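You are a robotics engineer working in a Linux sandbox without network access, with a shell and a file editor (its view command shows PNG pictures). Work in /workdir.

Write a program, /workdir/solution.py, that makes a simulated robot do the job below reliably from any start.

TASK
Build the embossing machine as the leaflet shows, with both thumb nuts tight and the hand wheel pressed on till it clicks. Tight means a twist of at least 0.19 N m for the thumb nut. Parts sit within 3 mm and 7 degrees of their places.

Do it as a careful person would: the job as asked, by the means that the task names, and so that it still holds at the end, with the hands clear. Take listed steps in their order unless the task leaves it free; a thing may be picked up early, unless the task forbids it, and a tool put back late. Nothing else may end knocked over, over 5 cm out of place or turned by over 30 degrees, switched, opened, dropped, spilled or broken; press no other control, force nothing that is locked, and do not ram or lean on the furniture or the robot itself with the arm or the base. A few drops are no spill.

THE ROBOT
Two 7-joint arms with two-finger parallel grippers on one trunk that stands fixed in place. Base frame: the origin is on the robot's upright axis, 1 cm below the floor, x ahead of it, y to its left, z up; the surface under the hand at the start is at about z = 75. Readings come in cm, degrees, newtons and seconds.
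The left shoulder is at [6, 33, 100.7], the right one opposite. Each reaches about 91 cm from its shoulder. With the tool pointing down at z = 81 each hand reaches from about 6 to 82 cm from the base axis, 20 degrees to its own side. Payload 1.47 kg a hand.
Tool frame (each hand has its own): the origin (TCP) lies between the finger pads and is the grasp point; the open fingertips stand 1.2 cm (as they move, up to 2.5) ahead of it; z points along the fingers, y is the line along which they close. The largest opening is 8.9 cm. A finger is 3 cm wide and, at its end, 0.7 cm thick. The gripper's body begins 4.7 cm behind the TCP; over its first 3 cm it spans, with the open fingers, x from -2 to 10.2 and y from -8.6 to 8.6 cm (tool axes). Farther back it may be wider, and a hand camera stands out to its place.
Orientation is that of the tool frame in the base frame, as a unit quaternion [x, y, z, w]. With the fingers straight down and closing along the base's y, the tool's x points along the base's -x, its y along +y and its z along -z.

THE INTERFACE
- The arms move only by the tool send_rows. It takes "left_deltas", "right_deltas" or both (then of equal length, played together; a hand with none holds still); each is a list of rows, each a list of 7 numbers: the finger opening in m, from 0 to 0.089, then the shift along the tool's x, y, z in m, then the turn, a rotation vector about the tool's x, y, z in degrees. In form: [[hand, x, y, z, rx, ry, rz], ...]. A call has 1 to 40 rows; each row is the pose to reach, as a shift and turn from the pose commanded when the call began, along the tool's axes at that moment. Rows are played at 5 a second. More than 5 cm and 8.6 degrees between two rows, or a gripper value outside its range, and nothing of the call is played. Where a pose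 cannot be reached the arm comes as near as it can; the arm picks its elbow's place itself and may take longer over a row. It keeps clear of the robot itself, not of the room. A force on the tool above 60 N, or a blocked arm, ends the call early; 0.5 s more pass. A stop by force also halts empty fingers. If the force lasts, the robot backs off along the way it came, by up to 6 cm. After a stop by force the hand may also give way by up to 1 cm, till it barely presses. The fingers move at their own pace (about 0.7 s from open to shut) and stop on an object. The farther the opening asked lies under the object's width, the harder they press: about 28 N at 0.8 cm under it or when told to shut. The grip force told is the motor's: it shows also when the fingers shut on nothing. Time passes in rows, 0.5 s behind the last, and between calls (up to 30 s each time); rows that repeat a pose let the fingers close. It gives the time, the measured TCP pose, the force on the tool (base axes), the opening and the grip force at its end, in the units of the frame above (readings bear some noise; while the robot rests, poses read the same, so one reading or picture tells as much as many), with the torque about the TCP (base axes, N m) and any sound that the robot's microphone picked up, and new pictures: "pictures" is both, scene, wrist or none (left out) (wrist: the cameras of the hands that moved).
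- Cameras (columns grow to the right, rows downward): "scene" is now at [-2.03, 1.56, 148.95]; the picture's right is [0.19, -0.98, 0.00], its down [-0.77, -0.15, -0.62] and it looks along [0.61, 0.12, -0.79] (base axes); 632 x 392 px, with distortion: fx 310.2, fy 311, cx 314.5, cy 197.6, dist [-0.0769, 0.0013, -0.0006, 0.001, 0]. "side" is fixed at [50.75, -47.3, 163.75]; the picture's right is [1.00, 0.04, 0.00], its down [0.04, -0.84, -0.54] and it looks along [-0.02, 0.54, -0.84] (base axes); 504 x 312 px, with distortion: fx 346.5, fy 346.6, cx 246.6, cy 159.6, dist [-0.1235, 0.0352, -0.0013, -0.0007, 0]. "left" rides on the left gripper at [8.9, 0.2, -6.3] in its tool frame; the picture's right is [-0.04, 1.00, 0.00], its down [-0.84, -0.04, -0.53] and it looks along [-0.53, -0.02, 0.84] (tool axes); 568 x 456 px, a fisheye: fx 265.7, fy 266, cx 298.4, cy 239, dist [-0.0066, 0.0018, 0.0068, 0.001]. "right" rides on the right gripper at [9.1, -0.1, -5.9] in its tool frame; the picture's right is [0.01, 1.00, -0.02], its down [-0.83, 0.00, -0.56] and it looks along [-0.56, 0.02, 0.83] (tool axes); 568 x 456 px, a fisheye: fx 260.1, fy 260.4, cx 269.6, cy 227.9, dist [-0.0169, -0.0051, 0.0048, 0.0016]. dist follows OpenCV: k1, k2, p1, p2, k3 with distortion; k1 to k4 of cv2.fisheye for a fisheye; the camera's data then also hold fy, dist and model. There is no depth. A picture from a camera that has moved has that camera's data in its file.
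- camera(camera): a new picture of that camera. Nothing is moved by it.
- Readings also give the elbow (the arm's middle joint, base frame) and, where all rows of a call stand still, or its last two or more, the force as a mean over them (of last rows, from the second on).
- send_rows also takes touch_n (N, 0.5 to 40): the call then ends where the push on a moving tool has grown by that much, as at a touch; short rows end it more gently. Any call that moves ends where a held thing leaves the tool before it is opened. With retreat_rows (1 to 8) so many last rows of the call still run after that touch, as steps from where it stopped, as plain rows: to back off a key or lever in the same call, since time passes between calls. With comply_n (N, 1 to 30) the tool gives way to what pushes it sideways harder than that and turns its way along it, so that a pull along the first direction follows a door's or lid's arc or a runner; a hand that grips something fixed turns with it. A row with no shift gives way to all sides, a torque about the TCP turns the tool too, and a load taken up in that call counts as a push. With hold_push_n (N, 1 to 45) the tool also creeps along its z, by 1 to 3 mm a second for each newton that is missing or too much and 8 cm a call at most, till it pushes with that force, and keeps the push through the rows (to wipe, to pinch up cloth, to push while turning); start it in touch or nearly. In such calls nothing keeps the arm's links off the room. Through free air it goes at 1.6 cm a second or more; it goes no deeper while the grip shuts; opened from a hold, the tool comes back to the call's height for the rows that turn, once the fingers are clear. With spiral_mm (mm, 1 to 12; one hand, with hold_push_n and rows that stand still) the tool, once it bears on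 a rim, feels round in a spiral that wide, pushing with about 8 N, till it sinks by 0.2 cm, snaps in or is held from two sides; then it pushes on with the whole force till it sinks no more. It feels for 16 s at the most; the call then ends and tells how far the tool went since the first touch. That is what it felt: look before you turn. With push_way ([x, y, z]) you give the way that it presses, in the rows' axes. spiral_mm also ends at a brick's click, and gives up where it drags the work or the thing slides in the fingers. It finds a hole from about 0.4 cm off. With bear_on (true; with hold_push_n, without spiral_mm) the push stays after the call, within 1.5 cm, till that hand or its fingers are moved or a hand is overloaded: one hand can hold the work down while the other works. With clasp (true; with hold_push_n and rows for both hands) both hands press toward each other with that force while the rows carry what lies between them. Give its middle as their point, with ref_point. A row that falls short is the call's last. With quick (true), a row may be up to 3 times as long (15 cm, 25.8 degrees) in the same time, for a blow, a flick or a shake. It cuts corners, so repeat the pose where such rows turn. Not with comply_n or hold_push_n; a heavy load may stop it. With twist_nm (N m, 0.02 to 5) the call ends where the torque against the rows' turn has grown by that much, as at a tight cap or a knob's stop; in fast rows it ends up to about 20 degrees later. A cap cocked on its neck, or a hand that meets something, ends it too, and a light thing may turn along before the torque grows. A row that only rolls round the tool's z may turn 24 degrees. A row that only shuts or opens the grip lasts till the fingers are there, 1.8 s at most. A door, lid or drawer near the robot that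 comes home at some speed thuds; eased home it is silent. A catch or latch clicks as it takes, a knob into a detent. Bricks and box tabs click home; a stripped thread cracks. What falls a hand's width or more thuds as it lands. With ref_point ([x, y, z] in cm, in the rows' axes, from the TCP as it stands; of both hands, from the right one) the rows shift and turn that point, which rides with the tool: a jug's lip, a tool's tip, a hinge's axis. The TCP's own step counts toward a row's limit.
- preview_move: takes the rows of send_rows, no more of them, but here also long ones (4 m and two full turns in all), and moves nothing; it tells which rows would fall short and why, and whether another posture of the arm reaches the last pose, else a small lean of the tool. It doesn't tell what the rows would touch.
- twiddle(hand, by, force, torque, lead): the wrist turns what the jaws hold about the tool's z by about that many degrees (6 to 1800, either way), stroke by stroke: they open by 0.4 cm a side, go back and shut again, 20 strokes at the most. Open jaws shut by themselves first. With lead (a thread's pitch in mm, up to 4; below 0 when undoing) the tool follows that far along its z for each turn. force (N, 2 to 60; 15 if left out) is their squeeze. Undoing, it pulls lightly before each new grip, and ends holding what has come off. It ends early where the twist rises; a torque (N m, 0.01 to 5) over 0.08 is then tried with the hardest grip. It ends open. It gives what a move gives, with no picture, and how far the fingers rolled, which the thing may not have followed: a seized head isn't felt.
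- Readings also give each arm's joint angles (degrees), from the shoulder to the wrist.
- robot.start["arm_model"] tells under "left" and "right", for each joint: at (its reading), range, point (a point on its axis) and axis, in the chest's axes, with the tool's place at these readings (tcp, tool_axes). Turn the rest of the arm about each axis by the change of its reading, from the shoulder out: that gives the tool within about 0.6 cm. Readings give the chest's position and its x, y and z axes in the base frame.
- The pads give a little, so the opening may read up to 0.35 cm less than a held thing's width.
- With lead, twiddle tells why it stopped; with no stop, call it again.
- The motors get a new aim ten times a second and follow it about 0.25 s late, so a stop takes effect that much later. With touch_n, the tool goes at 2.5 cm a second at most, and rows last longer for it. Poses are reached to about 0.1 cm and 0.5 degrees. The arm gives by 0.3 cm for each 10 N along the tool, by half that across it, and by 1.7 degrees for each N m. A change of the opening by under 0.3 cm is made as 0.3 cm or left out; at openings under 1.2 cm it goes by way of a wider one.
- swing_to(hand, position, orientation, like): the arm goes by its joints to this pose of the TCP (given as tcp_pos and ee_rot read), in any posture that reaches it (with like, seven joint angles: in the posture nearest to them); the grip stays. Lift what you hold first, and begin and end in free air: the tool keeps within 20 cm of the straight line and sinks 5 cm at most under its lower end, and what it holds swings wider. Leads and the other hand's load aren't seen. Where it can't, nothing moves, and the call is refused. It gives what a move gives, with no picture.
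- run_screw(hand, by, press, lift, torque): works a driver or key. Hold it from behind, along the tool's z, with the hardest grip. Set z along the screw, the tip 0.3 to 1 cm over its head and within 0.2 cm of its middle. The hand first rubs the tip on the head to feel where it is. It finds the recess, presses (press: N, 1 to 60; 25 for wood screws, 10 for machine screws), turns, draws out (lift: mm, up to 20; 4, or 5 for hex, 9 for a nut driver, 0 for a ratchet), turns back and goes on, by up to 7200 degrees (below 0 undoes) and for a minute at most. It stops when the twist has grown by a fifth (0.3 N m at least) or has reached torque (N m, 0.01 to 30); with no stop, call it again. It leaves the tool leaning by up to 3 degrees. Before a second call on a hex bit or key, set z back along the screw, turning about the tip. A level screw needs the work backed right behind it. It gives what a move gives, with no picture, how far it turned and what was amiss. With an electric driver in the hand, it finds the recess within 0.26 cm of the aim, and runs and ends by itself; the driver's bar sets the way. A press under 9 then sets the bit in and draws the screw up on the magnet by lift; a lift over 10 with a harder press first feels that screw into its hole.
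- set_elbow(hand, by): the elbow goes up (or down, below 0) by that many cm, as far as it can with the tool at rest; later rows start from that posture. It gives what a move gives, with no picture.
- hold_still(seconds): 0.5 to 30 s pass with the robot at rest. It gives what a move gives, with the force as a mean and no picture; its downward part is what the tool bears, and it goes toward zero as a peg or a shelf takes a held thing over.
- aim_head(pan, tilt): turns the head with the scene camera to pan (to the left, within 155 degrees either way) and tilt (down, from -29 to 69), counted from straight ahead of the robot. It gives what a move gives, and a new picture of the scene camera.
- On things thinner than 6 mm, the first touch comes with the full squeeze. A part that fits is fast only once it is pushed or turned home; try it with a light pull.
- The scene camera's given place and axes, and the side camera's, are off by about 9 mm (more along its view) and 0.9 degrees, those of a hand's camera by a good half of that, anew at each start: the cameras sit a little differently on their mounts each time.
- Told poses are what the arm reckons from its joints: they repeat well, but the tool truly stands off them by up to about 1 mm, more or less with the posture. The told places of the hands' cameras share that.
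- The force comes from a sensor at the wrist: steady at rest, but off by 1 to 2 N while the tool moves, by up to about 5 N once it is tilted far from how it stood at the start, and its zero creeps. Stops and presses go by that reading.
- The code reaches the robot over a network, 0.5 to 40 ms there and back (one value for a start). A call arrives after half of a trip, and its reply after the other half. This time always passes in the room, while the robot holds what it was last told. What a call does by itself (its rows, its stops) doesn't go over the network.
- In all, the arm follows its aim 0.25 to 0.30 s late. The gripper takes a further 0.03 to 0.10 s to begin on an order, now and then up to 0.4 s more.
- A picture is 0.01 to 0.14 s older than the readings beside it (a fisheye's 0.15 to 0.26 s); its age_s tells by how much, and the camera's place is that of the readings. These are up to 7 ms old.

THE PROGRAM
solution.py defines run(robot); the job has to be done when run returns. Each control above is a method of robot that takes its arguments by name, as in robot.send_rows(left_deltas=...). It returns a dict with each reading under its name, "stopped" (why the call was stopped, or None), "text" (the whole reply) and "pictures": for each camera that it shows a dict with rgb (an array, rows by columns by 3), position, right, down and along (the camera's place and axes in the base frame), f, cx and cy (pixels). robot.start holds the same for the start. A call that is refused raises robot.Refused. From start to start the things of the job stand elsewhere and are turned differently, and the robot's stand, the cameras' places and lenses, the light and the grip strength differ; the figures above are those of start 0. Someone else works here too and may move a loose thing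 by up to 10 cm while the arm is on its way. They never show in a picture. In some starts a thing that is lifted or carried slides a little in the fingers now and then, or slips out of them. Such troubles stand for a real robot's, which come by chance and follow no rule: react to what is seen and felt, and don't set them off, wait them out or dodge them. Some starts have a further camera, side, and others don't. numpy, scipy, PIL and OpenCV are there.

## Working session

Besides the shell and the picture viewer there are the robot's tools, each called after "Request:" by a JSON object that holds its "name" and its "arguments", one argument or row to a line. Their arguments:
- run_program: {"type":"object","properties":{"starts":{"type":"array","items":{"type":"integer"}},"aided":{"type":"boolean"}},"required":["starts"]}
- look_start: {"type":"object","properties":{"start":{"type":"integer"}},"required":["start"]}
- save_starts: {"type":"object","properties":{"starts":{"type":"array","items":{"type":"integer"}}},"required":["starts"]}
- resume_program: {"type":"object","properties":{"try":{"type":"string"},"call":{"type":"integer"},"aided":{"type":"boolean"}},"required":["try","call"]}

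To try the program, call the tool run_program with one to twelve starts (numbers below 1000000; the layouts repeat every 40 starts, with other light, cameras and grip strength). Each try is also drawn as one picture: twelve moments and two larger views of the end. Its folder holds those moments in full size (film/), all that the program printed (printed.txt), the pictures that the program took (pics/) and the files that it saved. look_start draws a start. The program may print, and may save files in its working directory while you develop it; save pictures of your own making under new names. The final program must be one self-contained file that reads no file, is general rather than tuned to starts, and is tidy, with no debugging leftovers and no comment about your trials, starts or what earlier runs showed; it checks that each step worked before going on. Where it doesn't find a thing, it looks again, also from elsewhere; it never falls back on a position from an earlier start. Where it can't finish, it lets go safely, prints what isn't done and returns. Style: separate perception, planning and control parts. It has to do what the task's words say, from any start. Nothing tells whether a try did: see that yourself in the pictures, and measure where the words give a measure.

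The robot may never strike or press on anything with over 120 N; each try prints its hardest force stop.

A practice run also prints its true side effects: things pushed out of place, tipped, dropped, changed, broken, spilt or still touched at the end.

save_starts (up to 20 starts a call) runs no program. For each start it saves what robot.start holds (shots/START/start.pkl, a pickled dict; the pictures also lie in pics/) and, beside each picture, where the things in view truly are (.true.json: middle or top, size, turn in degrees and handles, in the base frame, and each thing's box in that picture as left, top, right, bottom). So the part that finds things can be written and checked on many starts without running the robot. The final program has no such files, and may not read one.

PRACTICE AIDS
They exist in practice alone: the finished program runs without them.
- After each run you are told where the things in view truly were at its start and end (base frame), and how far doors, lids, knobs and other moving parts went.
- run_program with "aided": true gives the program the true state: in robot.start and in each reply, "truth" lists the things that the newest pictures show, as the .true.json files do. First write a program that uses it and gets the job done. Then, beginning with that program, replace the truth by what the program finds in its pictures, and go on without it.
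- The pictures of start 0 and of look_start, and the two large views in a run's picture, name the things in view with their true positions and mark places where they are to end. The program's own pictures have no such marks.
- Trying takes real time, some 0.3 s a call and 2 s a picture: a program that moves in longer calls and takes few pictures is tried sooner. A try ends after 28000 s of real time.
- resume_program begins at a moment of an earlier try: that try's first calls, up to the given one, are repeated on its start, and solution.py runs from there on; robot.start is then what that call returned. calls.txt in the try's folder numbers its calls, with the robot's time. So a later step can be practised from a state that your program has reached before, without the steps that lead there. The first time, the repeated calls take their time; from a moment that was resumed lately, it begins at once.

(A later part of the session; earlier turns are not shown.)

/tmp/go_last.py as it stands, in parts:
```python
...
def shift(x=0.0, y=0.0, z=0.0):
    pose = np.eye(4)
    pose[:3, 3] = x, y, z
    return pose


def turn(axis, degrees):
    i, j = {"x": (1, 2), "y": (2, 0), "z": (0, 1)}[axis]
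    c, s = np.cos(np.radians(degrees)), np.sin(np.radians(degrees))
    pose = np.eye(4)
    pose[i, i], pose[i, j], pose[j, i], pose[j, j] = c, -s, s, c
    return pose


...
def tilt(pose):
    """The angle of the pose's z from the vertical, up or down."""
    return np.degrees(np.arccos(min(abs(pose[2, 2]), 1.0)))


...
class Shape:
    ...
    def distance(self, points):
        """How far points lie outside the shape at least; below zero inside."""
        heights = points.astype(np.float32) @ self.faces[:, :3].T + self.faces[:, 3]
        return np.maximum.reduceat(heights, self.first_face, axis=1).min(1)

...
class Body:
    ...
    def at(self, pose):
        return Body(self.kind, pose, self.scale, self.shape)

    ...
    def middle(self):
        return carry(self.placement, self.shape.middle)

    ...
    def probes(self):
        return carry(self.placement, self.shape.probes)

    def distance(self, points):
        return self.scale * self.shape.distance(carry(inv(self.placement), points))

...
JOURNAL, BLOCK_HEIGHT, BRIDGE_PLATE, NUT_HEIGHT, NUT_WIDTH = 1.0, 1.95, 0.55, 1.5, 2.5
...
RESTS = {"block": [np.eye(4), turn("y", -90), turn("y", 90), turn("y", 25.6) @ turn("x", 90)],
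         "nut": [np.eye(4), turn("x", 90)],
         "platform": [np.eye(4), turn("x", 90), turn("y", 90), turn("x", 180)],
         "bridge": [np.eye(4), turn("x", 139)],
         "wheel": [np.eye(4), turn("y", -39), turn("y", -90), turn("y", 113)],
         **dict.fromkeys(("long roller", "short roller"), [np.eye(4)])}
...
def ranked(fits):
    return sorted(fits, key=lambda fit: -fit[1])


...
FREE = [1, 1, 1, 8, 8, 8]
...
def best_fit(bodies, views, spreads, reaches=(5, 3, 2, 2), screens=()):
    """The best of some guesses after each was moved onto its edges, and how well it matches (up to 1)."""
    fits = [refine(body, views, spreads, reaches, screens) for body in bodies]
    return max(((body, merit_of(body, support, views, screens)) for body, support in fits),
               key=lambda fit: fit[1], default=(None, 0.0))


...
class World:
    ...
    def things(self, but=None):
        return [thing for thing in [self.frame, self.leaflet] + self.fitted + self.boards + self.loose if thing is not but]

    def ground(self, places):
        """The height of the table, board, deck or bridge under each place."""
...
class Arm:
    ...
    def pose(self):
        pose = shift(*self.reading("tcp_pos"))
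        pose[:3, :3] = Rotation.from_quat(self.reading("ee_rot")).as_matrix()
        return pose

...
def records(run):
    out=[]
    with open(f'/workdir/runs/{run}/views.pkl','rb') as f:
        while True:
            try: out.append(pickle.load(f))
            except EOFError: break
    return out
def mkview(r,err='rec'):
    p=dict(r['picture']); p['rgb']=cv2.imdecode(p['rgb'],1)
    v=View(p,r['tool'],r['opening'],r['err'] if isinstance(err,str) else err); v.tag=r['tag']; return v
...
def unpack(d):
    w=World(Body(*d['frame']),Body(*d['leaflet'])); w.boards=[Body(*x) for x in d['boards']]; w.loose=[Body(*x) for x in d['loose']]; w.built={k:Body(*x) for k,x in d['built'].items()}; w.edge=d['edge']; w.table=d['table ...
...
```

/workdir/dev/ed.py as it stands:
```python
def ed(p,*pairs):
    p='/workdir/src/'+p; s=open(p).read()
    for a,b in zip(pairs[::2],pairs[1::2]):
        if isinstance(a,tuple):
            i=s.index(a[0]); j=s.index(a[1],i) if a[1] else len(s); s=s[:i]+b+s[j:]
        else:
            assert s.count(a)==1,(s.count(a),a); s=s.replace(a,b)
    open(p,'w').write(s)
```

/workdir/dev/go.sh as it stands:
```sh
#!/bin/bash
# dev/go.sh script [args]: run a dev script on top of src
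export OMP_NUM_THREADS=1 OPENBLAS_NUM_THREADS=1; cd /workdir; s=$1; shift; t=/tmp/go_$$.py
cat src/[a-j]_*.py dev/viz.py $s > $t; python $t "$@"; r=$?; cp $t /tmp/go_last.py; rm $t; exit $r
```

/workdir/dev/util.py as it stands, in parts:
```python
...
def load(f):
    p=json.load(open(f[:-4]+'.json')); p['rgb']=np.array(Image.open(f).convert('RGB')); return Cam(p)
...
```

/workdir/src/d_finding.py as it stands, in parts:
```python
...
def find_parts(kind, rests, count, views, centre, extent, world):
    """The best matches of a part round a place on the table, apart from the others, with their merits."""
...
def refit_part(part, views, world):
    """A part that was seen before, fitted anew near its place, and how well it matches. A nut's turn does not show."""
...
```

```bash
cd /workdir && grep -n ">>\|=====" runs/036_start60/log.txt | cut -c1-220 | head -40; sed -n 1,175p src/f_plans.py
```

```text
1:>> ===== top bridge call 235 cpu 0
6:>> load 0.67 [-0.04  0.   -0.35  0.   -0.02 -0.01] true-est [-0.01 -0.02  0.08] yaw 0.0 tilt 0
17:>> sight bridge 0.89 0.84 [  0.     0.01   0.51 179.04  -0.07   0.51] true-est [ 0.01 -0.05  2.02] yaw -0.1 tilt 0
18:>> TROUBLE there is no way to take the top bridge to its place
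19:>> ===== top bridge call 249 cpu 2
26:>> sight bridge 0.92 0.86 [ 0.03 -0.01  0.   -0.   -0.    0.03] true-est [ 0.01 -0.09  2.02] yaw -0.0 tilt 0
27:>> TROUBLE there is no way to take the top bridge to its place
28:>> ===== top bridge call 255 cpu 3
36:>> sight bridge 0.87 0.76 [-0.03 -0.   -0.    0.    0.   -0.02] true-est [ 0.02 -0.06  2.02] yaw -0.1 tilt 0
37:>> TROUBLE there is no way to take the top bridge to its place
38:>> ===== top bridge call 262 cpu 3
45:>> sight bridge 0.94 0.89 [ 0.05  0.01  0.   -0.   -0.    0.05] true-est [-0.01 -0.11  2.02] yaw -0.0 tilt 0
46:>> TROUBLE there is no way to take the top bridge to its place
47:>> ===== top bridge call 268 cpu 4
54:>> sight bridge 0.86 0.78 [-0.04 -0.03 -0.    0.    0.   -0.03] true-est [ 0.03 -0.07  2.02] yaw -0.0 tilt 0
55:>> TROUBLE there is no way to take the top bridge to its place
56:>> ===== top bridge call 274 cpu 4
63:>> sight bridge 0.93 0.87 [ 0.04  0.04  0.   -0.   -0.    0.01] true-est [-0.01 -0.1   2.02] yaw -0.0 tilt 0
64:>> TROUBLE there is no way to take the top bridge to its place
65:>> ===== top bridge call 280 cpu 5
72:>> sight bridge 0.87 0.78 [-0.03 -0.02 -0.    0.    0.   -0.04] true-est [ 0.01 -0.07  2.02] yaw -0.1 tilt 0
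73:>> TROUBLE there is no way to take the top bridge to its place
74:>> ===== top bridge call 286 cpu 5
81:>> sight bridge 0.92 0.87 [ 0.03  0.01  0.   -0.   -0.    0.08] true-est [-0.01 -0.1   2.02] yaw 0.0 tilt 0
82:>> TROUBLE there is no way to take the top bridge to its place
# A seat lists the poses, in the frame's axes, in which a part sits right, and the offsets along its way in.
Seat = namedtuple("Seat", "name kind poses way")
# A grasp gives the tool's pose in the part's axes as the part is taken, and as it is carried. These differ where
# a plate is pinched askew: it swings into line with the fingers as it is lifted.
Grasp = namedtuple("Grasp", "hold carried width cost")
Transfer = namedtuple("Transfer", "side grasp opening goal cost")

LOWER_AXIS, WHEEL_SEAT = 4.6, 8.65
SPAN_PER_DEGREE = 0.02


def leaflet_seats(scale):
    """The seats of all parts, in the order of the leaflet."""
    def seat(name, kind, place, turns, *way):
        return Seat(name, kind, [shift(*scale * np.array(place)) @ spin for spin in turns], scale * np.array(way))

    def spins(axis, angles):
        return [turn(axis, angle) for angle in angles]

    # A roller's gear and a block's flange go down beside the upright, and only then up against it.
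    seats, ends = [], (("gear", -1), ("wheel", 1))
    for kind, level, axis in (("long roller", "lower", LOWER_AXIS), ("short roller", "upper", LOWER_AXIS + JOURNAL + BLOCK_HEIGHT)):
        top = UPRIGHT_TOP - axis
        seats.append(seat(kind, kind, (0, 0, axis), spins("x", range(-60, 61, 15)),
                          (-0.35, 0, top + 2.2), (-0.35, 0, top + 0.85), (-0.08, 0, top + 0.8)))
        seats += [seat(f"{level} bearing block at the {end} end", "block", (a * BLOCK_SEAT, 0, axis + JOURNAL / 2), spins("z", [90 - 90 * a]),
                       (-a * 0.2, 0, top + 0.3), (-a * 0.2, 0, top - 1.25), (a * 0.08, 0, top - 1.3)) for end, a in ends]
    seats.append(seat("top bridge", "bridge", (0, 0, UPRIGHT_TOP), spins("z", (0, 180)), (0, 0, 2.6)))
    seats += [seat(f"thumb nut at the {end} end", "nut", (*a * STUD, UPRIGHT_TOP + BRIDGE_PLATE),
                   spins("z", range(0, 360, NUT_FLAT)), (0, 0, 2.0)) for end, a in ends]
    seats += [seat(f"{which} feed platform", "platform", (0, a * (POCKET_Y + 0.07), DECK), spins("z", (0, 180)),
                   (0, a * 1.2, 1.8), (0, 0, 1.2)) for which, a in (("rear", 1), ("front", -1))]
    return seats + [seat("hand wheel", "wheel", (WHEEL_SEAT, 0, LOWER_AXIS), [np.eye(4)], (2.6, 0, 0))]


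def pinches(point, width, depths, leans, turns=(np.eye(4),), cost=0.0, asides=(0.0,)):
    """Grasps that close on a point along y, from above or leaning about y, with the camera on either side.

    The fingertips pass the point by one of the depths, and the pads' middle lies one of the ways aside;
    the first of each is preferred.
    """
    return [Grasp(hold, hold, width, cost + 2 * abs(depth - depths[0]) + 0.5 * abs(aside - asides[0]))
            for spin, lean, flip, depth, aside in itertools.product(turns, leans, (0, 180), depths, asides)
            for hold in [shift(*point) @ spin @ turn("y", lean) @ shift(aside, 0, finger_tip(width) - depth) @ turn("z", flip) @ TOOL_DOWN]]


@lru_cache(None)
def seating_grasps(kind, scale):
    """The grasps in which a part can go into its seat."""
    leans, across = range(-40, 41, 10), [turn("z", 90)]
    if kind.endswith("roller"):
        return pinches((0, 0, 0), 2.6 * scale, (1.0, 0.6), range(-30, 31, 10), [turn("x", roll) for roll in range(-30, 31, 15)])
    if kind == "block":
        return [grasp for lean in (3, 8, 13) for grasp in pinches(
            (FLANGE_FACE * scale - 0.1, 0, 0.65 + 3 * np.sin(np.radians(lean))), 1.8 * scale, (0,), [-lean], asides=(-1.5,))]
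    if kind == "bridge":
        return (pinches((0, 0, 1.9 * scale), 1.25 * scale, (0.9, 0.6, 0.3), leans)
                + pinches((0, 0, 1.9 * scale), 5.5 * scale, (0.9, 0.6, 0.3), leans, across, 1.0))
    if kind == "nut":
        return pinches((0, 0, 0.9 * scale), NUT_WIDTH * scale, (0.5,), [0], [turn("z", yaw) for yaw in range(0, 180, NUT_FLAT)])
    if kind == "platform":
        return pinches((0, 0, 3.3 * scale), 8.0 * scale, (0.9,), leans, across)
    return pinches((0.1 * scale, 0, 0), 5.2 * scale, (1.0,), range(10, 41, 10))


@lru_cache(None)
def moving_grasps(kind, scale):
    """The grasps in which a part can be put down elsewhere."""
    all_round, grasps, asides = range(-180, 180, 15), list(seating_grasps(kind, scale)), (0.0, -1.1, 1.1)
    if kind == "block":
        for (x, width, yaw), z in itertools.product(((-0.4, 1.8, 0), (0.3, 0.96, 0), (0, 1.35, 90)), (0, -0.5, 0.5)):
            grasps += pinches(scale * np.array([x, 0, BLOCK_HEIGHT / 2 + z]), width * scale, (0.45, 0.15), all_round,
                              [turn("z", yaw)], 2 * abs(z), asides)
        grasps += pinches((0, 0, BLOCK_HEIGHT / 2 * scale), 1.9 * scale, (0.45, 0.15, -0.15), all_round, [turn("x", 90)], 0, asides)
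    if kind == "nut":
        grasps += pinches((0, 0, 0.8 * scale), NUT_WIDTH * scale, (0.4, 0.15), all_round,
                          [turn("z", yaw) for yaw in range(0, 180, NUT_FLAT)], asides=asides)
    if kind == "bridge":
        for a, askew in itertools.product((-1, 1), (0, 20, 35)):
            point, span = scale * np.array([0, a * 1.9, BRIDGE_PLATE / 2]), BRIDGE_PLATE * scale + SPAN_PER_DEGREE * askew
            taken, in_line = (pinches(point, span, (0.4,), [0], [turn("x", -a * (90 + over))], 1 + askew / 15) for over in (askew, 0))
            grasps += [grasp._replace(carried=other.hold) for grasp, other in zip(taken, in_line)]
    if kind == "platform":
        grasps += pinches((0, 0, 3.8 * scale), 5.0 * scale, (1.2,), all_round, cost=0.5)
        grasps += pinches((0, 0, 2.3 * scale), 8.0 * scale, (0.6, 0.0), all_round, [turn("z", 90)], 0.5)
        for a in (-1, 1):
            grasps += pinches((a * 3.3 * scale, 0, 3.3 * scale), 5.0 * scale, (1.0,), all_round, cost=1.0)
    if kind == "wheel":
        grasps += pinches((0.1 * scale, 0, 0), 5.2 * scale, (1.0, 0.5), all_round,
                          [turn("x", roll) for roll in range(0, 180, 30)], asides=(0.0, -0.8, 0.8))
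    return grasps


def way_out(part):
    """The poses through which a part leaves its place: up, and a wheel first off its peg."""
    if part.kind == "wheel" and abs(part.pose[2, 0]) < 0.3:
        return [shift(z=0.05) @ part.pose @ shift(3.3 * part.scale), shift(z=2) @ part.pose @ shift(3.3 * part.scale)]
    return [shift(z=2.5) @ part.pose]


def backed_off(tool, part):
    """The tool drawn back until its fingers are clear of the part."""
    return tool @ shift(z=-(5.0 if part.kind == "wheel" else 3.5))


def bracing(scale, distance):
    """The tool's pose, in the frame's axes, in which its shut fingertips stand so far from the lower gear's face."""
    return (shift(-GEAR_FACE * scale - distance, 0, (LOWER_AXIS - 0.1) * scale) @ turn("y", -22) @ shift(-1.62)
            @ TOOL_DOWN @ shift(z=0.15 - finger_tip(SHUT)))


def resting_poses(part, spot, slant=0, tipped=0):
    """Poses in which the part can be let go at the spot, on its foot or tipped; from a slant it falls into place."""
    rests = RESTS[part.kind][part.kind == "wheel":][tipped:tipped + 1]
    slants = [turn(axis, sense * slant) for axis in "xy" for sense in (-1, 1)] if slant else [np.eye(4)]
    return [set_on(part, spot, turn("z", yaw) @ over @ rest) for yaw, over, rest in
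            itertools.product(range(0, 360 if tipped else SEARCHES[search_kind(part.kind)][4], 30), slants, rests)]


class Planner:
    """Chooses arms, grasps and places."""

    def __init__(self, world, reaches):
        self.world, self.reaches = world, reaches

    def room(self, tool, opening, obstacles):
        return clearance([hand_at(tool, opening)], obstacles, self.world.table, 1.0)

    def picking(self, side, part, grasp):
        """What it costs to take the part in this grasp, and how wide the fingers open for it."""
        tool, obstacles = part.pose @ grasp.hold, self.world.things(but=part)
        way = [backed_off(tool, part), between(backed_off(tool, part), tool, 0.5), tool]
        best, nearly_shut = (np.inf, None), min(grasp.width + 0.3, WIDE_OPEN)
        for play, cost in ((1.4, 0.0), (0.7, 1.0)):
            opening = min(grasp.width + play, WIDE_OPEN)
            room = self.room(tool, opening, obstacles)
            if room > 0.1 and cost < best[0] and all(self.room(tool, width, [part]) > 0.03 for width in (opening, nearly_shut)):
                room = min(room, *(self.room(pose, opening, obstacles) for pose in way[:2]))
                if room > 0.1:
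                    best = min(best, (cost + 10 * max(0.0, 0.3 - room), opening))
        if best[1] is None:
            return best
        mishaps = sum(np.less(gap(tool, failed), (1.5, 25)).all() for failed in self.world.failed_grips)
        return best[0] + 3 * mishaps + self.reaches[side].posture(way + [pose @ grasp.hold for pose in way_out(part)])[1], best[1]

    def placing(self, side, part, grasp, way):
        """What it costs to bring the part along the way and let go at its end."""
        tools, obstacles = [pose @ grasp.carried for pose in way], self.world.things(but=part)
        opening = min(grasp.width + 0.7, WIDE_OPEN)
        room = self.room(tools[-1], opening, obstacles)
        if room < 0.05:
            return np.inf
        tools.append(backed_off(tools[-1], part))
        room = min(room, self.room(tools[0], opening, obstacles), self.room(tools[-1], opening, obstacles))
        hidden = any(obstacle.blocks(part.at(way[0]).middle[None], carry(tools[0], CAMERA))[0] for obstacle in obstacles)
        return 6 * max(0.0, 0.5 - room) + 4 * hidden + self.reaches[side].posture(tools)[1] if room > 0.05 else np.inf

    def transfer(self, part, grasps, goals, offsets, patience=40):
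        """The best arm, grasp and goal for bringing the part to one of the goals, by way of the offsets."""
        holds, ups, options = np.array([grasp.hold for grasp in grasps]), np.array([part.pose] + goals)[:, 2, :3].T, []
        tips = np.array([carry(grasp.hold, [(x, 0, finger_tip(grasp.width)) for x in (-1.5, 1.5)]) for grasp in grasps])
        above_foot = ((tips @ ups).min(1) > part.scale * (part.shape.corners @ ups).min(0)).T
        for side, reach in self.reaches.items():
            picks, places = part.pose @ holds, np.array(goals)[:, None] @ [grasp.carried for grasp in grasps]
            slack = np.minimum(reach.slack(picks), np.minimum(reach.slack(places), reach.slack(shift(*offsets[0]) @ places)))
            lean = np.degrees(np.arccos(np.clip(-picks[:, 2, 2], -1, 1))), np.degrees(np.arccos(np.clip(-places[..., 2, 2], -1, 1)))
            cost = (lean[0] / 20) ** 2 + (lean[1] / 15) ** 2 + [grasp.cost for grasp in grasps] + 1 / np.maximum(slack, 0.3)
            fit = (slack > 0.4) & (np.maximum(*lean) < 62) & above_foot[0] & above_foot[1:]
            options += [(cost[n, k], side, k, n) for n, k in zip(*np.nonzero(fit))]
        best, picking = None, {}
        for cost, side, k, n in sorted(options):
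            if best and (cost > best.cost or patience <= 0):
                break
            if (side, k) not in picking:
                picking[side, k] = self.picking(side, part, grasps[k])
```

View /workdir/runs/036_start60/film.png

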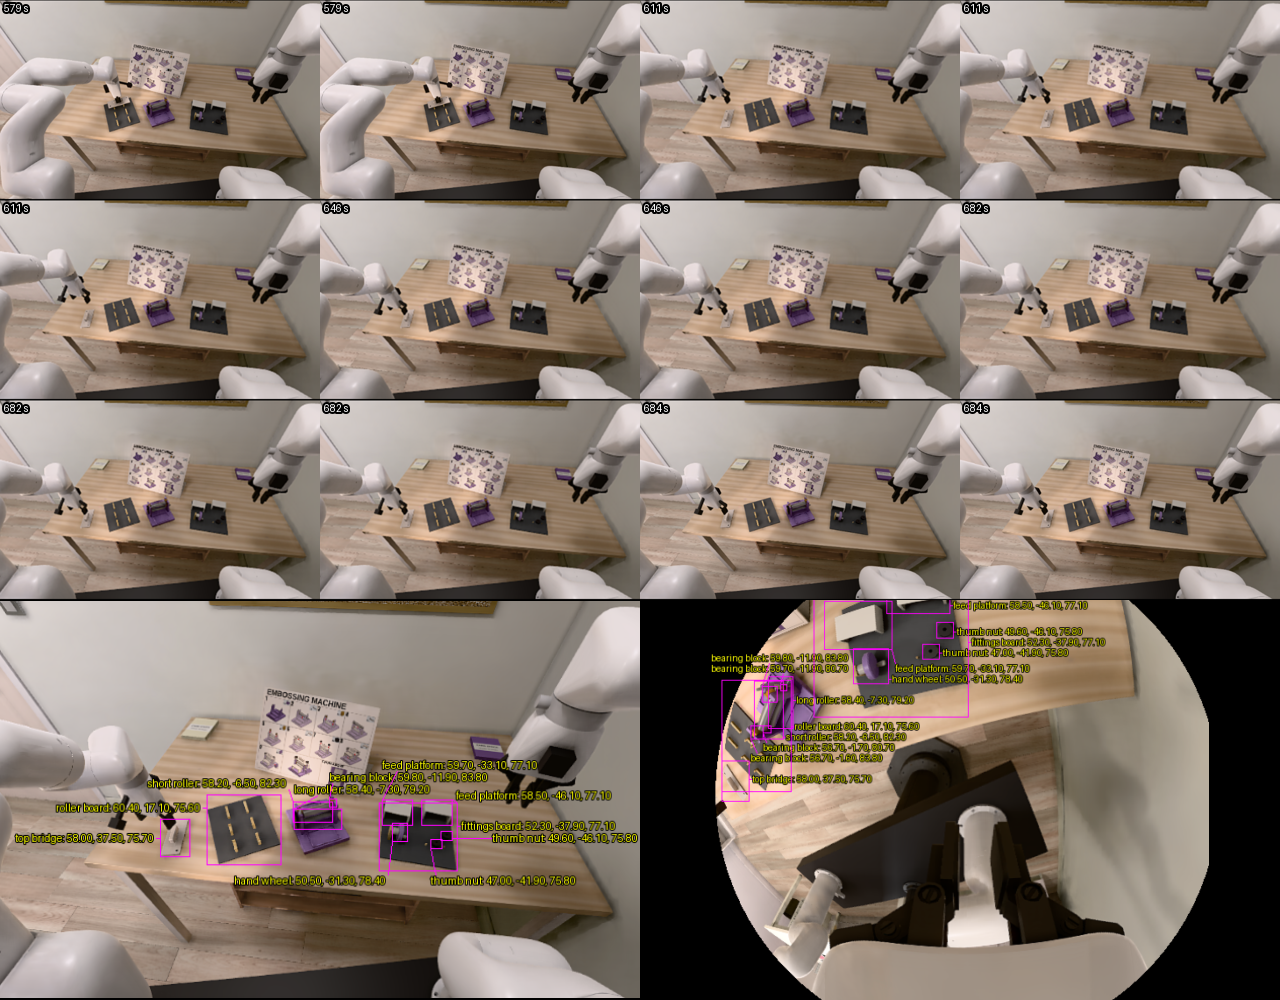

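```bash
cd /workdir && sed -n 1,109p src/d_finding.py; sed -n 147,335p src/d_finding.py
```

```text
MOUNT_SPREADS = [0.4, 0.4, 0.8, 0.25, 0.25, 0.25]
SHAKE_SPREADS = [0.02, 0.02, 0.02, 0.05, 0.05, 0.05]
LEVEL = [2, 2, 0, 0, 0, 10]
FREE = [1, 1, 1, 8, 8, 8]
FRAME_SEEN, PART_SEEN, BOARD_SEEN, LOAD_SEEN = 0.36, 0.33, 0.22, 0.2


def mount_from_pads(views):
    """A first estimate of how far a hand's camera sits off its told place, from where it shows the finger pads."""
    shifts = grid(1.5, 0.125, np.arange(-2.2, 2.3, 0.2))
    scores = match_scores([(view, view.pads) for view in views],
                          shifts @ (inv(views[0].tool) @ views[0].pose)[:3, :3].T, 0.18)
    return views[0].mount_error @ shift(*-shifts[(scores - 0.02 * norm(shifts, axis=1)).argmax()])


def calibrate(frame, views_by_hand):
    """Fits the frame, its scale and the mounts of the hands' cameras together, and corrects the views."""
    listed = [(hand, view) for hand, views in enumerate(views_by_hand) for view in views]

    def split(values):
        steps = [from_step(step) for step in values[1:].reshape(-1, 6)]
        return Body("frame", frame.pose @ steps[0], frame.scale + values[0]), steps[1:], steps[-len(listed):]

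    def sightings(values):
        body, mounts, shakes = split(values)
        pairs = []
        for (hand, view), shake in zip(listed, shakes):
            lens, told = view.pose @ inv(mounts[hand]), inv(view.told)
            pairs += [(view, body.at(lens @ shake @ told @ body.pose)), (view, view.pads.at(lens @ told @ view.tool))]
        return pairs

    spreads = [0.1, 2, 2, 2, 0, 0, 9] + MOUNT_SPREADS * len(views_by_hand) + SHAKE_SPREADS * len(listed)
    guess = np.concatenate([np.zeros(7), *(to_step(views[0].mount_error) for views in views_by_hand), np.zeros(6 * len(listed))])
    values, support = fit_edges(sightings, spreads, (12, 9, 6, 4, 3, 2, 2), first_guess=guess)
    frame, mounts, _ = split(values)
    for hand, view in listed:
        view.correct(mounts[hand])
    return frame, support


def colour_spots(views, colour, size, centre, extent, count, screens=()):
    """The places on the level of the centre where a patch of that colour and size stands out most."""
    places = centre + grid(extent, size / 5)
    side = round(np.sqrt(len(places)))
    total, seen_by = np.zeros((side, side)), np.zeros((side, side))
    for view in views:
        shown = view.shows(places, view.screens(screens)).reshape(side, side).astype(float)
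        tint = view.tint(view.pixels(places), colour).reshape(side, side)
        tint = shown * (tint - (np.median(tint[shown > 0]) if shown.any() else 0))
        inner, outer = (ndimage.gaussian_filter(tint, sigma) / (ndimage.gaussian_filter(shown, sigma) + 1e-3)
                        for sigma in (1.3, 4.0))
        total += shown * (inner - 0.6 * outer)
        seen_by += shown
    value = total / (seen_by + 0.3)
    peaks = np.flatnonzero((value == ndimage.maximum_filter(value, 7)) & (value > 0.05))
    return places[peaks[np.argsort(-value.ravel()[peaks])[:count]]]


def spun(kind, place, scale, yaws, rest=np.eye(4)):
    return [Body(kind, shift(*place) @ turn("z", yaw) @ rest, scale) for yaw in yaws]


def merit_of(body, support, views, screens):
    """How surely, up to 1, the views show the body there: by its edges, its colour, and how much of it is in sight."""
    shares = sorted(len(view.outline(body, screens)[0]) / max(len(body.shape.edges_seen(carry(inv(body.placement), view.eye))), 1)
                    for view in views)
    in_sight = min(1.0, np.mean(shares[-2:]) / 0.75)
    return support * in_sight * likeness(body, views, screens)


def best_fit(bodies, views, spreads, reaches=(5, 3, 2, 2), screens=()):
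    """The best of some guesses after each was moved onto its edges, and how well it matches (up to 1)."""
    fits = [refine(body, views, spreads, reaches, screens) for body in bodies]
    return max(((body, merit_of(body, support, views, screens)) for body, support in fits),
               key=lambda fit: fit[1], default=(None, 0.0))


def find_frame_roughly(view, level):
    """The frame as the scene camera shows it, and how well it matches."""
    guesses = []
    for spot in colour_spots([view], "purple", 14, np.array([65, 0, level + DECK]), 45, 3):
        guesses += best_few(sweep(spun("frame", spot - (0, 0, DECK), 1.0, range(-180, 0, 10)), [view], grid(5, 0.5), 0.7))
    return best_fit(guesses, [view], LEVEL)


def align_scene(view, frame):
    """Shifts the scene camera so that it shows the frame where the hands' cameras found it."""
    shown = best_fit(best_few(sweep([frame], [view], grid(4, 0.4), 0.5)), [view], [2, 2, 0, 0, 0, 1])[0]
    view.correct(inv(view.told) @ shift(*(frame.middle - shown.middle)) @ view.pose)


def find_boards(view, frame):
    """The two dark boards on which the kit is laid out, and how well the poorer one matches."""
    fits = {"roller board": [], "fittings board": []}
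    for spot in colour_spots([view], "dark", 16, frame.pose[:3, 3], 42, 6):
        for kind, found in fits.items():
            guesses = sweep(spun(kind, spot, frame.scale, range(-180, 0, 6)), [view], grid(7, 0.5), 0.7, [frame])
            found.append(best_fit(best_few(guesses), [view], LEVEL, screens=[frame]))
    pairs = [(a, b) for a, b in itertools.product(*fits.values()) if gap(a[0].pose, b[0].pose)[0] > 17]
    a, b = max(pairs, key=lambda pair: pair[0][1] + pair[1][1], default=[(None, 0.0)] * 2)
    return [a[0], b[0]], min(a[1], b[1])


def find_leaflet(views, frame):
    """The leaflet, which stands behind the kit, and how well it matches."""
    guesses = spun("leaflet", frame.pose[:3, 3] + (30, 0, 0), 1.0, range(-135, -44, 3))
    return best_fit(best_few(sweep(guesses, views, grid(24, 0.8), 1.4), 6), views, LEVEL, (9, 5, 3, 2), [frame])


def search_kind(kind):
    """Both rollers are looked for by what they have in common."""
    return "short roller" if kind == "long roller" else kind


def settle(guesses, views, world):
    """The best fit of a resting part. It is taken to lie askew only where that matches clearly better."""
    levelled, reaches, screens = guesses, (6, 4, 3, 2, 2), world.things()
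    if guesses[0].kind.endswith("roller"):
        levelled = guesses = guesses[:3] + [guess.at(guess.pose @ turn("z", 180)) for guess in guesses[:2]]
    if guesses[0].radius < 3:
        reaches, lying = (3, 2, 2), [laid_flat(guess, world.ground(guess.middle[None])[0]) for guess in guesses]
        levelled = [flat if np.less(gap(flat.pose, guess.pose), (0.35, 8)).all() else guess for flat, guess in zip(lying, guesses)]
    level, askew = best_fit(levelled, views, LEVEL, reaches, screens), best_fit(guesses, views, FREE, reaches, screens)
    if guesses[0].kind == "bridge":
        bridge = askew[0].at(askew[0].pose @ shift(z=BRIDGE_PLATE * world.scale) @ turn("x", 180))
        askew = ranked([askew, best_fit([bridge], views, FREE, reaches, screens)])[0]
    return askew if askew[1] > level[1] + (0.03 if levelled == guesses else 0.12) else level


def overlap(a, b):
    """Whether two bodies claim the same room."""
    return a.kind == b.kind and norm(a.middle - b.middle) < 0.5 * a.radius or (b.distance(a.probes) < -0.1).mean() > 0.15


def is_post(body, world):
    """Whether what looks like a block is the brass post that carries the hand wheel."""
    point = np.array([[*body.middle[:2], world.table + 3.0]])
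    return body.kind == "block" and world.boards[1].distance(point)[0] < 1.0


def find_parts(kind, rests, count, views, centre, extent, world):
    """The best matches of a part round a place on the table, apart from the others, with their merits."""
    patch, stray, pitch, step, period, heights = SEARCHES[kind]
    part, others, centre = Body(kind, np.eye(4), world.scale), world.things(), np.r_[centre[:2], world.table]
    if patch:
        above = (0, 0, BOARD + patch[1])
        spots = colour_spots(views, COLOURS[kind], patch[0], centre + above, extent, 2 * count + 3, others) - above
    else:
        spots = centre + grid(max(extent - stray, 0), 2 * stray)
    candidates = []
    for spot in spots:
        fits = []
        for tipped, rest in enumerate(rests):
            shifts = grid(stray, pitch, part.scale * np.array((0,) if tipped else heights))
            shifts[:, 2] += world.ground(spot + shifts) - world.table
            guesses = [part.at(set_on(part, spot, turn("z", yaw) @ rest)) for yaw in range(0, 360 if tipped else period, step)]
            fits += sweep(guesses, views, shifts, 1.3 * pitch, others if stray < 1 else ())[:3]
        candidates.append((best_few(fits, 4), ranked(fits)[0][1]))
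    found = []
    for body, merit in ranked(settle(guesses, views, world) for guesses in best_few(candidates, 2 * count + 3)):
        rivals = [world.frame, world.leaflet] + world.fitted + world.loose + [other for other, _ in found]
        if world.inside_edge(body.middle) > -2.5 and not is_post(body, world) and not any(overlap(body, other) for other in rivals):
            found.append((body, merit))
    return found[:count]


def reconcile(part, views, screens):
    """A small part where the last view shows it, turned as all show it, although they disagree a little on its place."""
    def sightings(values):
        pose = shift(*part.middle) @ from_step(values) @ shift(*-part.middle) @ part.pose
        return [(view, part.at(shift(*offset) @ pose)) for view, offset in zip(views, values[6:].reshape(-1, 3))]

    return sightings(fit_edges(sightings, [2, 2, 0.1, 0, 0, 10] + [0.06] * 3 * len(views), (4, 3, 2, 2), screens)[0])[-1][1]


def refit_part(part, views, world):
    """A part that was seen before, fitted anew near its place, and how well it matches. A nut's turn does not show."""
    pitch, yaws = (0.15, range(-18, 19, 9)) if part.radius < 3 else (0.25, (-5, 0, 5))
    turned = [part.at(shift(*part.middle) @ turn("z", yaw) @ shift(*-part.middle) @ part.pose) for yaw in yaws]
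    seen, merit = settle([part] + best_few(sweep(turned, views, grid(5 * pitch, pitch), 1.3 * pitch, world.things())), views, world)
    if part.radius < 3:
        seen = reconcile(seen, views, world.things())
    if part.kind == "nut":
        seen = seen.at(seen.pose @ turn("z", -heading(inv(part.pose) @ seen.pose)))
    return seen, merit


def refit_frame(world, views, pose):
    """The frame fitted anew near a pose, and the share of its edges found."""
    frame, spreads = world.frame.at(pose), [1, 1, 0.02, 0, 0, 5]
    screens = [part.at(pose @ part.pose) for part in world.built.values()] + world.loose
    turned = [frame.at(pose @ turn("z", yaw)) for yaw in np.linspace(-6, 6, 9)]
    fits = [refine(guess, views, spreads, (4, 3, 2, 2), screens)
            for guess in [frame] + best_few(sweep(turned, views, grid(0.9, 0.1), 0.13, screens), 2)]
    fits.append(refine(frame, views, spreads, (8, 5, 3, 2, 2), screens))
    return max(fits, key=lambda fit: fit[1] - 0.1 * gap(fit[0].pose, pose)[0])


def find_moved_frame(world, views):
    """The frame wherever it has been pushed, and the share of its edges found."""
    machine = world.machine
    guesses = [machine.at(machine.pose @ turn("z", yaw)) for yaw in range(-60, 61, 4)]
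    poses = [refine(guess, views, LEVEL, (14, 10, 7, 5, 3))[0].pose for guess in best_few(sweep(guesses, views, grid(12, 0.4), 0.5), 6)]
    return ranked(refit_frame(world, views, pose) for pose in poses + [machine.pose])[0]


def refit_load(load, views, screens):
    """A held part, in the tool's axes, as the views show it, and the share of its edges found.

    It is taken to have slid along the pads, or swivelled between them, only where that matches clearly better.
    A small part that has slid far counts as not seen, since one camera can't tell its distance.
    """
    def slid(pose, step):
        return shift(z=1.5) @ from_step(step) @ shift(z=-1.5) @ pose

    def edges_shown(held):
        return len(views[0].outline(held.at(tool @ held.pose), screens)[0])

    def fit(guess, slide, swivel, reaches, doubt):
        step, support = fit_edges(lambda step: [(view, load.at(view.tool @ slid(guess, step))) for view in views],
                                  [slide, 0.02, slide, 0.1, swivel, 0.1], reaches, screens)
        seen = load.at(slid(guess, step))
        support *= min(1.0, edges_shown(seen) / max(edges_shown(load), 1))
        unsure = small and norm(seen.middle - load.middle) < 0.2 and gap(seen.pose, load.pose)[1] < 5.5
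        return (load if unsure else seen, support), support - doubt

    small, tool = load.radius < 3, views[0].tool
    fits = [fit(load.pose, 0.02, 0.1, (3, 2, 2), 0.0), fit(load.pose, 0.12, 0.1, (9, 6, 4, 2, 2), 0.05 if small else 0.015),
            fit(load.pose, 0.2, 6, (12, 9, 6, 4, 3, 2, 2), 0.15 if small else 0.045)]
    if ranked(fits)[0][1] < (0.25 if small else 0.6):
        swivelled = [load.at(tool @ slid(load.pose, (0, 0, 0, 0, angle, 0))) for angle in range(-70, 71, 5)]
        shifts = grid(1.5, 0.1)[:, [0, 2, 1]] @ tool[:3, :3].T
        fits += [fit(inv(tool) @ guess.pose, 0.1, 4, (4, 3, 2, 2), 0.15) for guess in best_few(sweep(swivelled, views, shifts, 0.13, screens))]
    seen, support = best_few(fits)[0]
    return (load, 0.0) if small and norm(seen.middle - load.middle) > 0.35 else (seen, support)


def find_seated(part, way_in, views, screens):
    """A part as the views show it in its seat or short of it, and how surely (up to 1) it is there."""
    short = best_few(sweep([part], views, np.linspace(0, 1, 15)[:, None] * way_in, 0.2, screens))[0]
    fits = []
    for guess, doubt in ((part, 0.0), (short, 0.1)):
        seen, support = refine(guess, views, [0.2, 0.2, 0.2, 3, 3, 5], screens=screens)
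        merit = support * (1.0 if part.kind == "wheel" else np.sqrt(contrast(seen, views, screens)))
        fits.append(((seen, merit), merit - doubt))
    return best_few(fits)[0]


def shaft_end_merit(roller, views, screens):
    """How clearly a roller shows the longer shaft that takes the hand wheel."""
    return refine(Body("shaft end", roller.pose, roller.scale), views, [0.01, 0.01, 0, 0, 0, 0], (2,), screens)[1]


class World:
    """What is known of the table and of the things on it."""

    def __init__(self, frame, leaflet):
        self.frame, self.leaflet = frame, leaflet
        self.table = frame.pose[2, 3]
        self.boards, self.edge = [], None
        self.loose, self.built, self.failed_grips = [], {}, []

    @property
    def scale(self):
        return self.frame.scale

    @property
    def fitted(self):
        return [part.at(self.frame.pose @ part.pose) for part in self.built.values()]

    @property
    def machine(self):
        """The frame and the parts in it as one body."""
        solids = [carry(part.placement, solid) / self.scale for part in self.built.values() for solid in part.shape.solids]
        return Body("machine", self.frame.pose, self.scale, Shape(self.frame.shape.solids + solids, 0.4))

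    def things(self, but=None):
        return [thing for thing in [self.frame, self.leaflet] + self.fitted + self.boards + self.loose if thing is not but]

    def ground(self, places):
        """The height of the table, board, deck or bridge under each place."""
        slabs = [(board, BOARD) for board in self.boards] + [(self.frame, DECK)]
        slabs += [(part, BRIDGE_PLATE) for part in self.fitted if part.kind == "bridge"]
        heights = np.full(len(places), self.table)
        for slab, thickness in slabs:
            top = slab.pose[2, 3] + self.scale * thickness
            heights[slab.distance(places * (1, 1, 0) + (0, 0, top - 0.2)) < 0] = top
        return heights

    def inside_edge(self, points):
        """How far points lie behind the table's front edge."""
        return (points - self.edge[0]) @ self.edge[1]
```

```bash
cd /workdir && grep -n "bridge\|shaft end\|HANDLE" src/b_shapes.py src/c_vision.py; sed -n 183,267p src/c_vision.py; grep -n "bridge\|view" runs/035_start60/log.txt | cut -c1-170 | head -40
```

```text
src/b_shapes.py:3:STUD, HANDLE = np.array([5.4, 1.7]), np.array([2.73, 0.62])
src/b_shapes.py:10:ROLLER_BOARD_KINDS = ("long roller", "short roller", "bridge")
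src/b_shapes.py:12:           "fittings board": "dark", "bridge": "white", "platform": "white"}
src/b_shapes.py:20:         "bridge": [np.eye(4), turn("x", 139)],
src/b_shapes.py:64:    if kind == "bridge":
src/b_shapes.py:65:        solids = [box((-6.6, 6.6), (-2.7, 2.7), (0, BRIDGE_PLATE)), box(*zip(-HANDLE, HANDLE), (BRIDGE_PLATE, 2.38))]
src/b_shapes.py:69:    if kind == "shaft end":
    return values, support


def refine(body, views, spreads, reaches=(5, 3, 2, 2), screens=(), axes=np.eye(3)):
    """The body moved onto its edges in the views, and the share of its edges found.

    The spreads tell how far it may shift along the axes and turn about them, round its middle.
    """
    pivot = shift(*body.middle)
    pivot[:3, :3] = axes
    local = inv(pivot) @ body.pose

    def moved(step):
        return body.at(pivot @ from_step(step) @ local)

    step, support = fit_edges(lambda step: list(itertools.product(views, [moved(step)])), spreads, reaches, screens)
    return moved(step), support


def contrast(body, views, screens=()):
    """How clearly, up to 1, the body's colour ends at its outline."""
    if body.kind not in COLOURS:
        return 1.0
    steps = []
    for view in views:
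        _, pixels, normals = view.outline(body, screens)
        if len(pixels):
            sides = [pixels + 2.2 * normals, pixels - 2.2 * normals]
            hits = [body.blocks(view.eye + 300 * view.rays(side), view.eye).astype(int) for side in sides]
            step = (hits[0] - hits[1]) * np.subtract(*(view.tint(side, COLOURS[body.kind]) for side in sides))
            steps += np.clip(step[hits[0] != hits[1]] / 0.25, -1, 1).tolist()
    return max(sum(steps), 0.0) / max(len(steps), 15)


def likeness(body, views, screens):
    """How clearly, up to 1, the body shows its colour, a nut its dark hole, and a roller its dark gear."""
    if body.kind in DARK_MARKS:
        points = carry(body.placement, DARK_MARKS[body.kind])
        facing = [view for view in views if body.kind != "nut" or unit(view.eye - body.middle) @ body.pose[:3, 2] > 0.4]
        tints = [view.tint(view.pixels(points), "dark") for view in facing if view.shows(points, view.screens()).all()]
        if facing:
            return np.mean([np.clip((tint[:8].mean() - np.sort(tint[8:])[-2]) / 0.2, 0, 1) for tint in tints] or [0.0])
    return np.sqrt(contrast(body, views, screens))


def match_scores(sightings, shifts, pitch, screens=()):
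    """How well the edges of bodies match their views, for shifts that lie a pitch apart in the bodies' axes."""
    scores, count = np.zeros(len(shifts)), 0
    for view, body in sightings:
        index, _, normals = view.outline(body, screens)
        if len(index) < 8:
            continue
        keep = np.unique(np.linspace(0, len(index) - 1, 70).astype(int))
        spread = int(np.clip(round(0.6 * pitch * view.focal[0] / norm(body.middle - view.eye)), 1, 6))
        directions = np.round(np.arctan2(normals[keep, 1], normals[keep, 0]) * 8 / np.pi).astype(int) % 8
        seen_from = inv(view.pose) @ body.pose
        local = carry(seen_from, body.scale * body.shape.points[index[keep]]).astype(np.float32)
        cells = view.cells(view.pixels_of_local(local + (shifts @ seen_from[:3, :3].T).astype(np.float32)[:, None]))
        scores += view.edge_maps(spread)[(directions, *cells)].sum(1) / 100
        count += len(keep)
    return scores / max(count, 30)


def sweep(bodies, views, shifts, pitch, screens=()):
    """Each of the bodies at the shift where it matches best, with its score, the best first."""
    found = []
    for body in bodies:
        scores = match_scores([(view, body) for view in views], shifts @ body.pose[:3, :3], pitch, screens)
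        found.append((body.at(shift(*shifts[scores.argmax()]) @ body.pose), scores.max()))
    return ranked(found)


def ranked(fits):
    return sorted(fits, key=lambda fit: -fit[1])


def best_few(fits, count=3):
    return [body for body, _ in ranked(fits)[:count]]


def grid(extent, pitch, heights=(0.0,)):
    line = pitch * np.arange(-round(extent / pitch), round(extent / pitch) + 1)
    return box(line, line, heights)


1:>> ===== top bridge call 235 cpu 1
4:#238 t=None camera left n=0 {'camera': 'left'} view 0 ['taken']
8:#242 t=None camera left n=0 {'camera': 'left'} view 1 ['taken']
13:#247 t=None camera left n=0 {'camera': 'left'} view 2 ['taken']
14:>> found bridge [(0.58, 20, [64.3, 13.9, 76.2])]
17:#250 t=None camera left n=0 {'camera': 'left'} view 3 ['taken']
21:#254 t=None camera left n=0 {'camera': 'left'} view 4 ['taken']
22:>> sight bridge 0.86 0.81 [ 0.06 -0.01 -0.21 -0.4   0.   -0.21] true-est [ 0.03 -0.1   0.11] yaw -0.3 tilt 153
23:>> TROUBLE there is no way to take the top bridge to its place
24:>> ===== top bridge call 254 cpu 7
27:#257 t=None camera left n=0 {'camera': 'left'} view 5 ['taken']
31:#261 t=None camera left n=0 {'camera': 'left'} view 6 ['taken']
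32:>> sight bridge 0.64 0.35 [-0.08 -0.01  0.07  0.52  2.08 -0.09] true-est [ 0.01 -0.05  0.17] yaw 0.3 tilt 153
33:>> TROUBLE there is no way to take the top bridge to its place
34:>> ===== top bridge call 261 cpu 7
37:#264 t=None camera left n=0 {'camera': 'left'} view 7 ['taken']
41:#268 t=None camera left n=0 {'camera': 'left'} view 8 ['taken']
42:>> sight bridge 0.85 0.91 [ 0.05  0.08 -0.15  6.87 -1.89  0.28] true-est [ 0.02 -0.04 -0.01] yaw -0.2 tilt 153
47:#273 t=None camera right n=0 {'camera': 'right'} view 9 ['taken']
48:>> sight bridge 0.73 0.75 [ 0.03 -0.04  0.02 -0.   -0.05 -0.1 ] true-est [ 0.05  0.   -0.01] yaw -0.3 tilt 153
56:#281 t=None camera right n=0 {'camera': 'right'} view 10 ['taken']
63:#287 t=None camera right n=0 {'camera': 'right'} view 11 ['taken']
66:#290 t=None camera right n=0 {'camera': 'right'} view 12 ['taken']
67:>> sight bridge 0.0 0.0 [-0.09  0.36  0.    0.   -0.    3.98] true-est [-17.45  10.72 -73.75] yaw -12.8 tilt 136
68:>> TROUBLE the bridge is not where it was
69:>> ===== top bridge call 290 cpu 11
74:#295 t=None camera left n=0 {'camera': 'left'} view 13 ['taken']
77:#298 t=None camera left n=0 {'camera': 'left'} view 14 ['taken']
80:#301 t=None camera left n=0 {'camera': 'left'} view 15 ['taken']
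81:>> found bridge [(0.16, 50, [39.0, -10.0, 75.6])]
84:#304 t=None camera left n=0 {'camera': 'left'} view 16 ['taken']
87:#307 t=None camera left n=0 {'camera': 'left'} view 17 ['taken']
91:#311 t=None camera left n=0 {'camera': 'left'} view 18 ['taken']
92:>> found bridge [(0.22, 40, [39.7, -7.3, 75.1])]
95:#314 t=None camera left n=0 {'camera': 'left'} view 19 ['taken']
99:#318 t=None camera left n=0 {'camera': 'left'} view 20 ['taken']
103:#322 t=None camera left n=0 {'camera': 'left'} view 21 ['taken']
104:>> found bridge [(0.11, 41, [63.5, 4.7, 75.8])]
```

```bash
cd /workdir && cat > dev/flip.py <<'EOF'
for f in sorted(glob.glob('/tmp/surv/*.pkl')):
    D=pickle.load(open(f,'rb')); w=unpack(D['state']); b=[p for p in w.loose if p.kind=='bridge']
    if not b: print(f,'none'); continue
    b=b[0]; w.loose.remove(b); V=[mkview(r) for r in D['R'][-3:]]; out=[]
    for vs in (V[:2],V[1:],V[::2]):
        a=best_fit([b],vs,FREE,(6,4,3,2,2),w.things()); fl=best_fit([a[0].at(a[0].pose@shift(z=BRIDGE_PLATE*w.scale)@turn('x',180))],vs,FREE,(6,4,3,2,2),w.things())
        out+= [f'{a[1]:.2f}/{fl[1]-a[1]:+.2f}']
    print(f[10:-4],*out,'low',round(fl[0].probes[:,2].min()-w.ground(b.middle[None])[0],2), 'board',round(w.boards[0].distance(fl[0].probes).min(),2))
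EOF
dev/go.sh dev/flip.py
```

```text
025_start1 0.78/+0.11 0.72/+0.10 0.72/+0.10 low -1.71 board -0.19
025_start14 0.81/+0.13 0.79/+0.09 0.74/+0.12 low -1.4 board -0.13
025_start15 0.82/+0.12 0.79/+0.12 0.77/+0.16 low -1.05 board -0.19
025_start26 0.46/-0.19 0.48/-0.16 0.46/-0.19 low -1.33 board 8.32
026_start12 0.70/+0.15 0.74/+0.10 0.84/+0.16 low -0.98 board -0.19
026_start13 0.84/+0.08 0.87/+0.04 0.84/+0.08 low -1.12 board -0.18
026_start14 0.84/+0.12 0.78/+0.07 0.75/+0.12 low -1.53 board -0.26
026_start17 0.72/+0.14 0.79/+0.17 0.69/+0.18 low -1.66 board -0.27
026_start21 0.68/+0.15 0.74/+0.13 0.75/+0.04 low -1.89 board -0.16
026_start22 0.73/+0.07 0.80/+0.03 0.77/+0.07 low -1.12 board -0.23
026_start23 0.65/+0.13 0.63/+0.16 0.66/+0.09 low -1.2 board -0.2
026_start3 0.70/+0.13 0.75/+0.10 0.75/+0.08 low -1.15 board -0.18
026_start4 0.74/+0.06 0.74/+0.12 0.74/+0.08 low -1.2 board -0.22
026_start7 0.82/+0.10 0.77/+0.10 0.78/+0.07 low -1.85 board -0.26
027_start0 0.72/+0.14 0.77/+0.16 0.74/+0.08 low -1.15 board -0.16
027_start2 0.75/+0.08 0.77/+0.06 0.67/+0.12 low -1.84 board -0.15
027_start22 0.72/+0.06 0.76/+0.00 0.81/+0.06 low -1.03 board -0.16
027_start24 0.74/+0.09 0.54/-0.00 0.75/+0.09 low -2.06 board -0.16
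027_start25 0.73/+0.09 0.62/+0.09 0.66/+0.09 low -1.21 board -0.25
027_start27 0.83/+0.10 0.80/+0.14 0.88/+0.08 low -1.23 board -0.26
027_start28 0.80/+0.08 0.81/+0.11 0.81/+0.03 low -1.02 board -0.18
027_start29 0.81/+0.01 0.86/+0.08 0.81/+0.03 low -1.21 board -0.25
027_start30 0.79/+0.12 0.87/+0.07 0.89/+0.10 low -1.08 board -0.25
027_start7 0.81/+0.10 0.79/+0.10 0.77/+0.06 low -1.83 board -0.25
032_start0 0.71/+0.14 0.74/+0.11 0.72/+0.06 low -1.1 board -0.14
032_start22 0.77/+0.03 0.79/+0.07 0.86/+0.03 low -1.09 board -0.21
032_start31 0.78/+0.08 0.77/+0.12 0.73/+0.07 low -0.96 board -0.21
032_start32 0.79/+0.05 0.78/+0.10 0.80/+0.05 low -1.19 board -0.15
032_start33 0.74/+0.08 0.70/+0.12 0.79/+0.19 low -1.21 board -0.25
032_start34 0.79/+0.12 0.74/+0.11 0.88/+0.12 low -1.06 board -0.16
032_start35 0.86/+0.06 0.75/+0.09 0.75/+0.12 low -1.19 board -0.17
032_start36 0.75/+0.08 0.85/+0.02 0.87/-0.02 low -1.12 board -0.17
032_start37 0.79/+0.09 0.82/-0.04 0.82/+0.12 low -1.42 board -0.24
032_start7 0.82/+0.09 0.79/+0.10 0.77/+0.07 low -1.83 board -0.24
033_start45 0.75/+0.09 0.74/+0.13 0.72/+0.12 low -1.84 board -0.17
033_start46 0.62/+0.07 0.64/+0.09 0.84/+0.04 low -1.01 board -0.25
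033_start48 0.72/+0.07 0.67/-0.01 0.91/+0.09 low -0.87 board -0.24
033_start49 0.78/+0.08 0.82/+0.07 0.82/+0.15 low -0.92 board -0.23
033_start56 0.71/+0.17 0.79/+0.12 0.74/+0.12 low -1.51 board -0.22
033_start58 0.84/+0.03 0.83/+0.04 0.88/+0.07 low -1.11 board -0.29
033_start59 0.87/+0.09 0.85/+0.12 0.84/+0.12 low -1.21 board -0.22
033_start60 0.73/+0.17 0.75/+0.12 0.79/+0.20 low -1.13 board -0.16
033_start78 0.86/+0.09 0.83/+0.08 0.84/+0.13 low -1.23 board -0.27
033_start79 0.63/+0.06 0.81/+0.14 0.83/+0.17 low -0.99 board -0.25
```

```bash
cd /workdir && PYTHONPATH=dev python - <<'EOF'
from ed import ed
ed('d_finding.py','''        bridge = askew[0].at(askew[0].pose @ shift(z=BRIDGE_PLATE * world.scale) @ turn("x", 180))
        askew = ranked([askew, best_fit([bridge], views, FREE, reaches, screens)])[0]
''','''        # The plate looks the same upside down; it can lie so only where the handle has room under it.
        overturned = askew[0].at(askew[0].pose @ shift(z=BRIDGE_PLATE * world.scale) @ turn("x", 180))
        overturned, merit = best_fit([overturned], views, FREE, reaches, screens)
        if merit > askew[1] + 0.1 and (overturned.probes[:, 2] - world.ground(overturned.probes)).min() > -0.45:
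            askew = overturned, merit
''')
EOF
cat > dev/flip2.py <<'EOF'
for f in sorted(glob.glob('/tmp/surv/03*.pkl')):
    D=pickle.load(open(f,'rb')); w=unpack(D['state']); b=[p for p in w.loose if p.kind=='bridge'][0]
    w.loose.remove(b); V=[mkview(r) for r in D['R'][-2:]]; s,m=refit_part(b,V,w); print(f[10:-4],round(m,2),round(tilt(s.pose)),end='; ')
R=records('035_start60'); w=unpack(pickle.load(open('runs/035_start60/state_235.pkl','rb'))); w.loose=[p for p in w.loose if p.kind!='bridge']
V=[mkview(r) for r in R[:10]]
for rests in (RESTS['bridge'][:1],RESTS['bridge']):
  for b,m in find_parts('bridge',rests,1,V[:3],np.array([64,14,0.]),15,w):
    print('\nfound',round(m,2),round(tilt(b.pose)),b.middle)
    for vs in (V[3:5],V[5:7],V[7:9]):
        b,m=refit_part(b,vs,w); print(round(m,2),round(tilt(b.pose)),b.middle,(b.probes[:,2]-w.ground(b.probes)).min())
EOF
dev/go.sh dev/flip2.py
```

```text
032_start0 0.78 0; 032_start22 0.79 2; 032_start31 0.77 0; 032_start32 0.77 0; 032_start33 0.71 1; 032_start34 0.74 0; 032_start35 0.73 0; 032_start36 0.82 1; 032_start37 0.83 8; 032_start7 0.82 8; 033_start45 0.75 7; 033_start46 0.72 1; 033_start48 0.69 2; 033_start49 0.83 1; 033_start56 0.77 8; 033_start58 0.83 1; 033_start59 0.86 1; 033_start60 0.78 1; 033_start78 0.83 1; 033_start79 0.82 2; 
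found 0.59 20 [64.325 13.897 76.191]
0.86 19 [64.39  13.962 76.383] -0.042299840777815234
0.63 20 [64.352 13.926 76.346] -0.1663502724457544
0.85 27 [64.337 13.928 76.508] 0.0763213062448358

found 0.86 27 [64.345 13.928 76.521]
0.86 20 [64.387 13.964 76.396] -0.027445362375672744
0.63 20 [64.35  13.922 76.333] -0.171617318806355
0.85 27 [64.337 13.928 76.509] 0.07686458585894229
```

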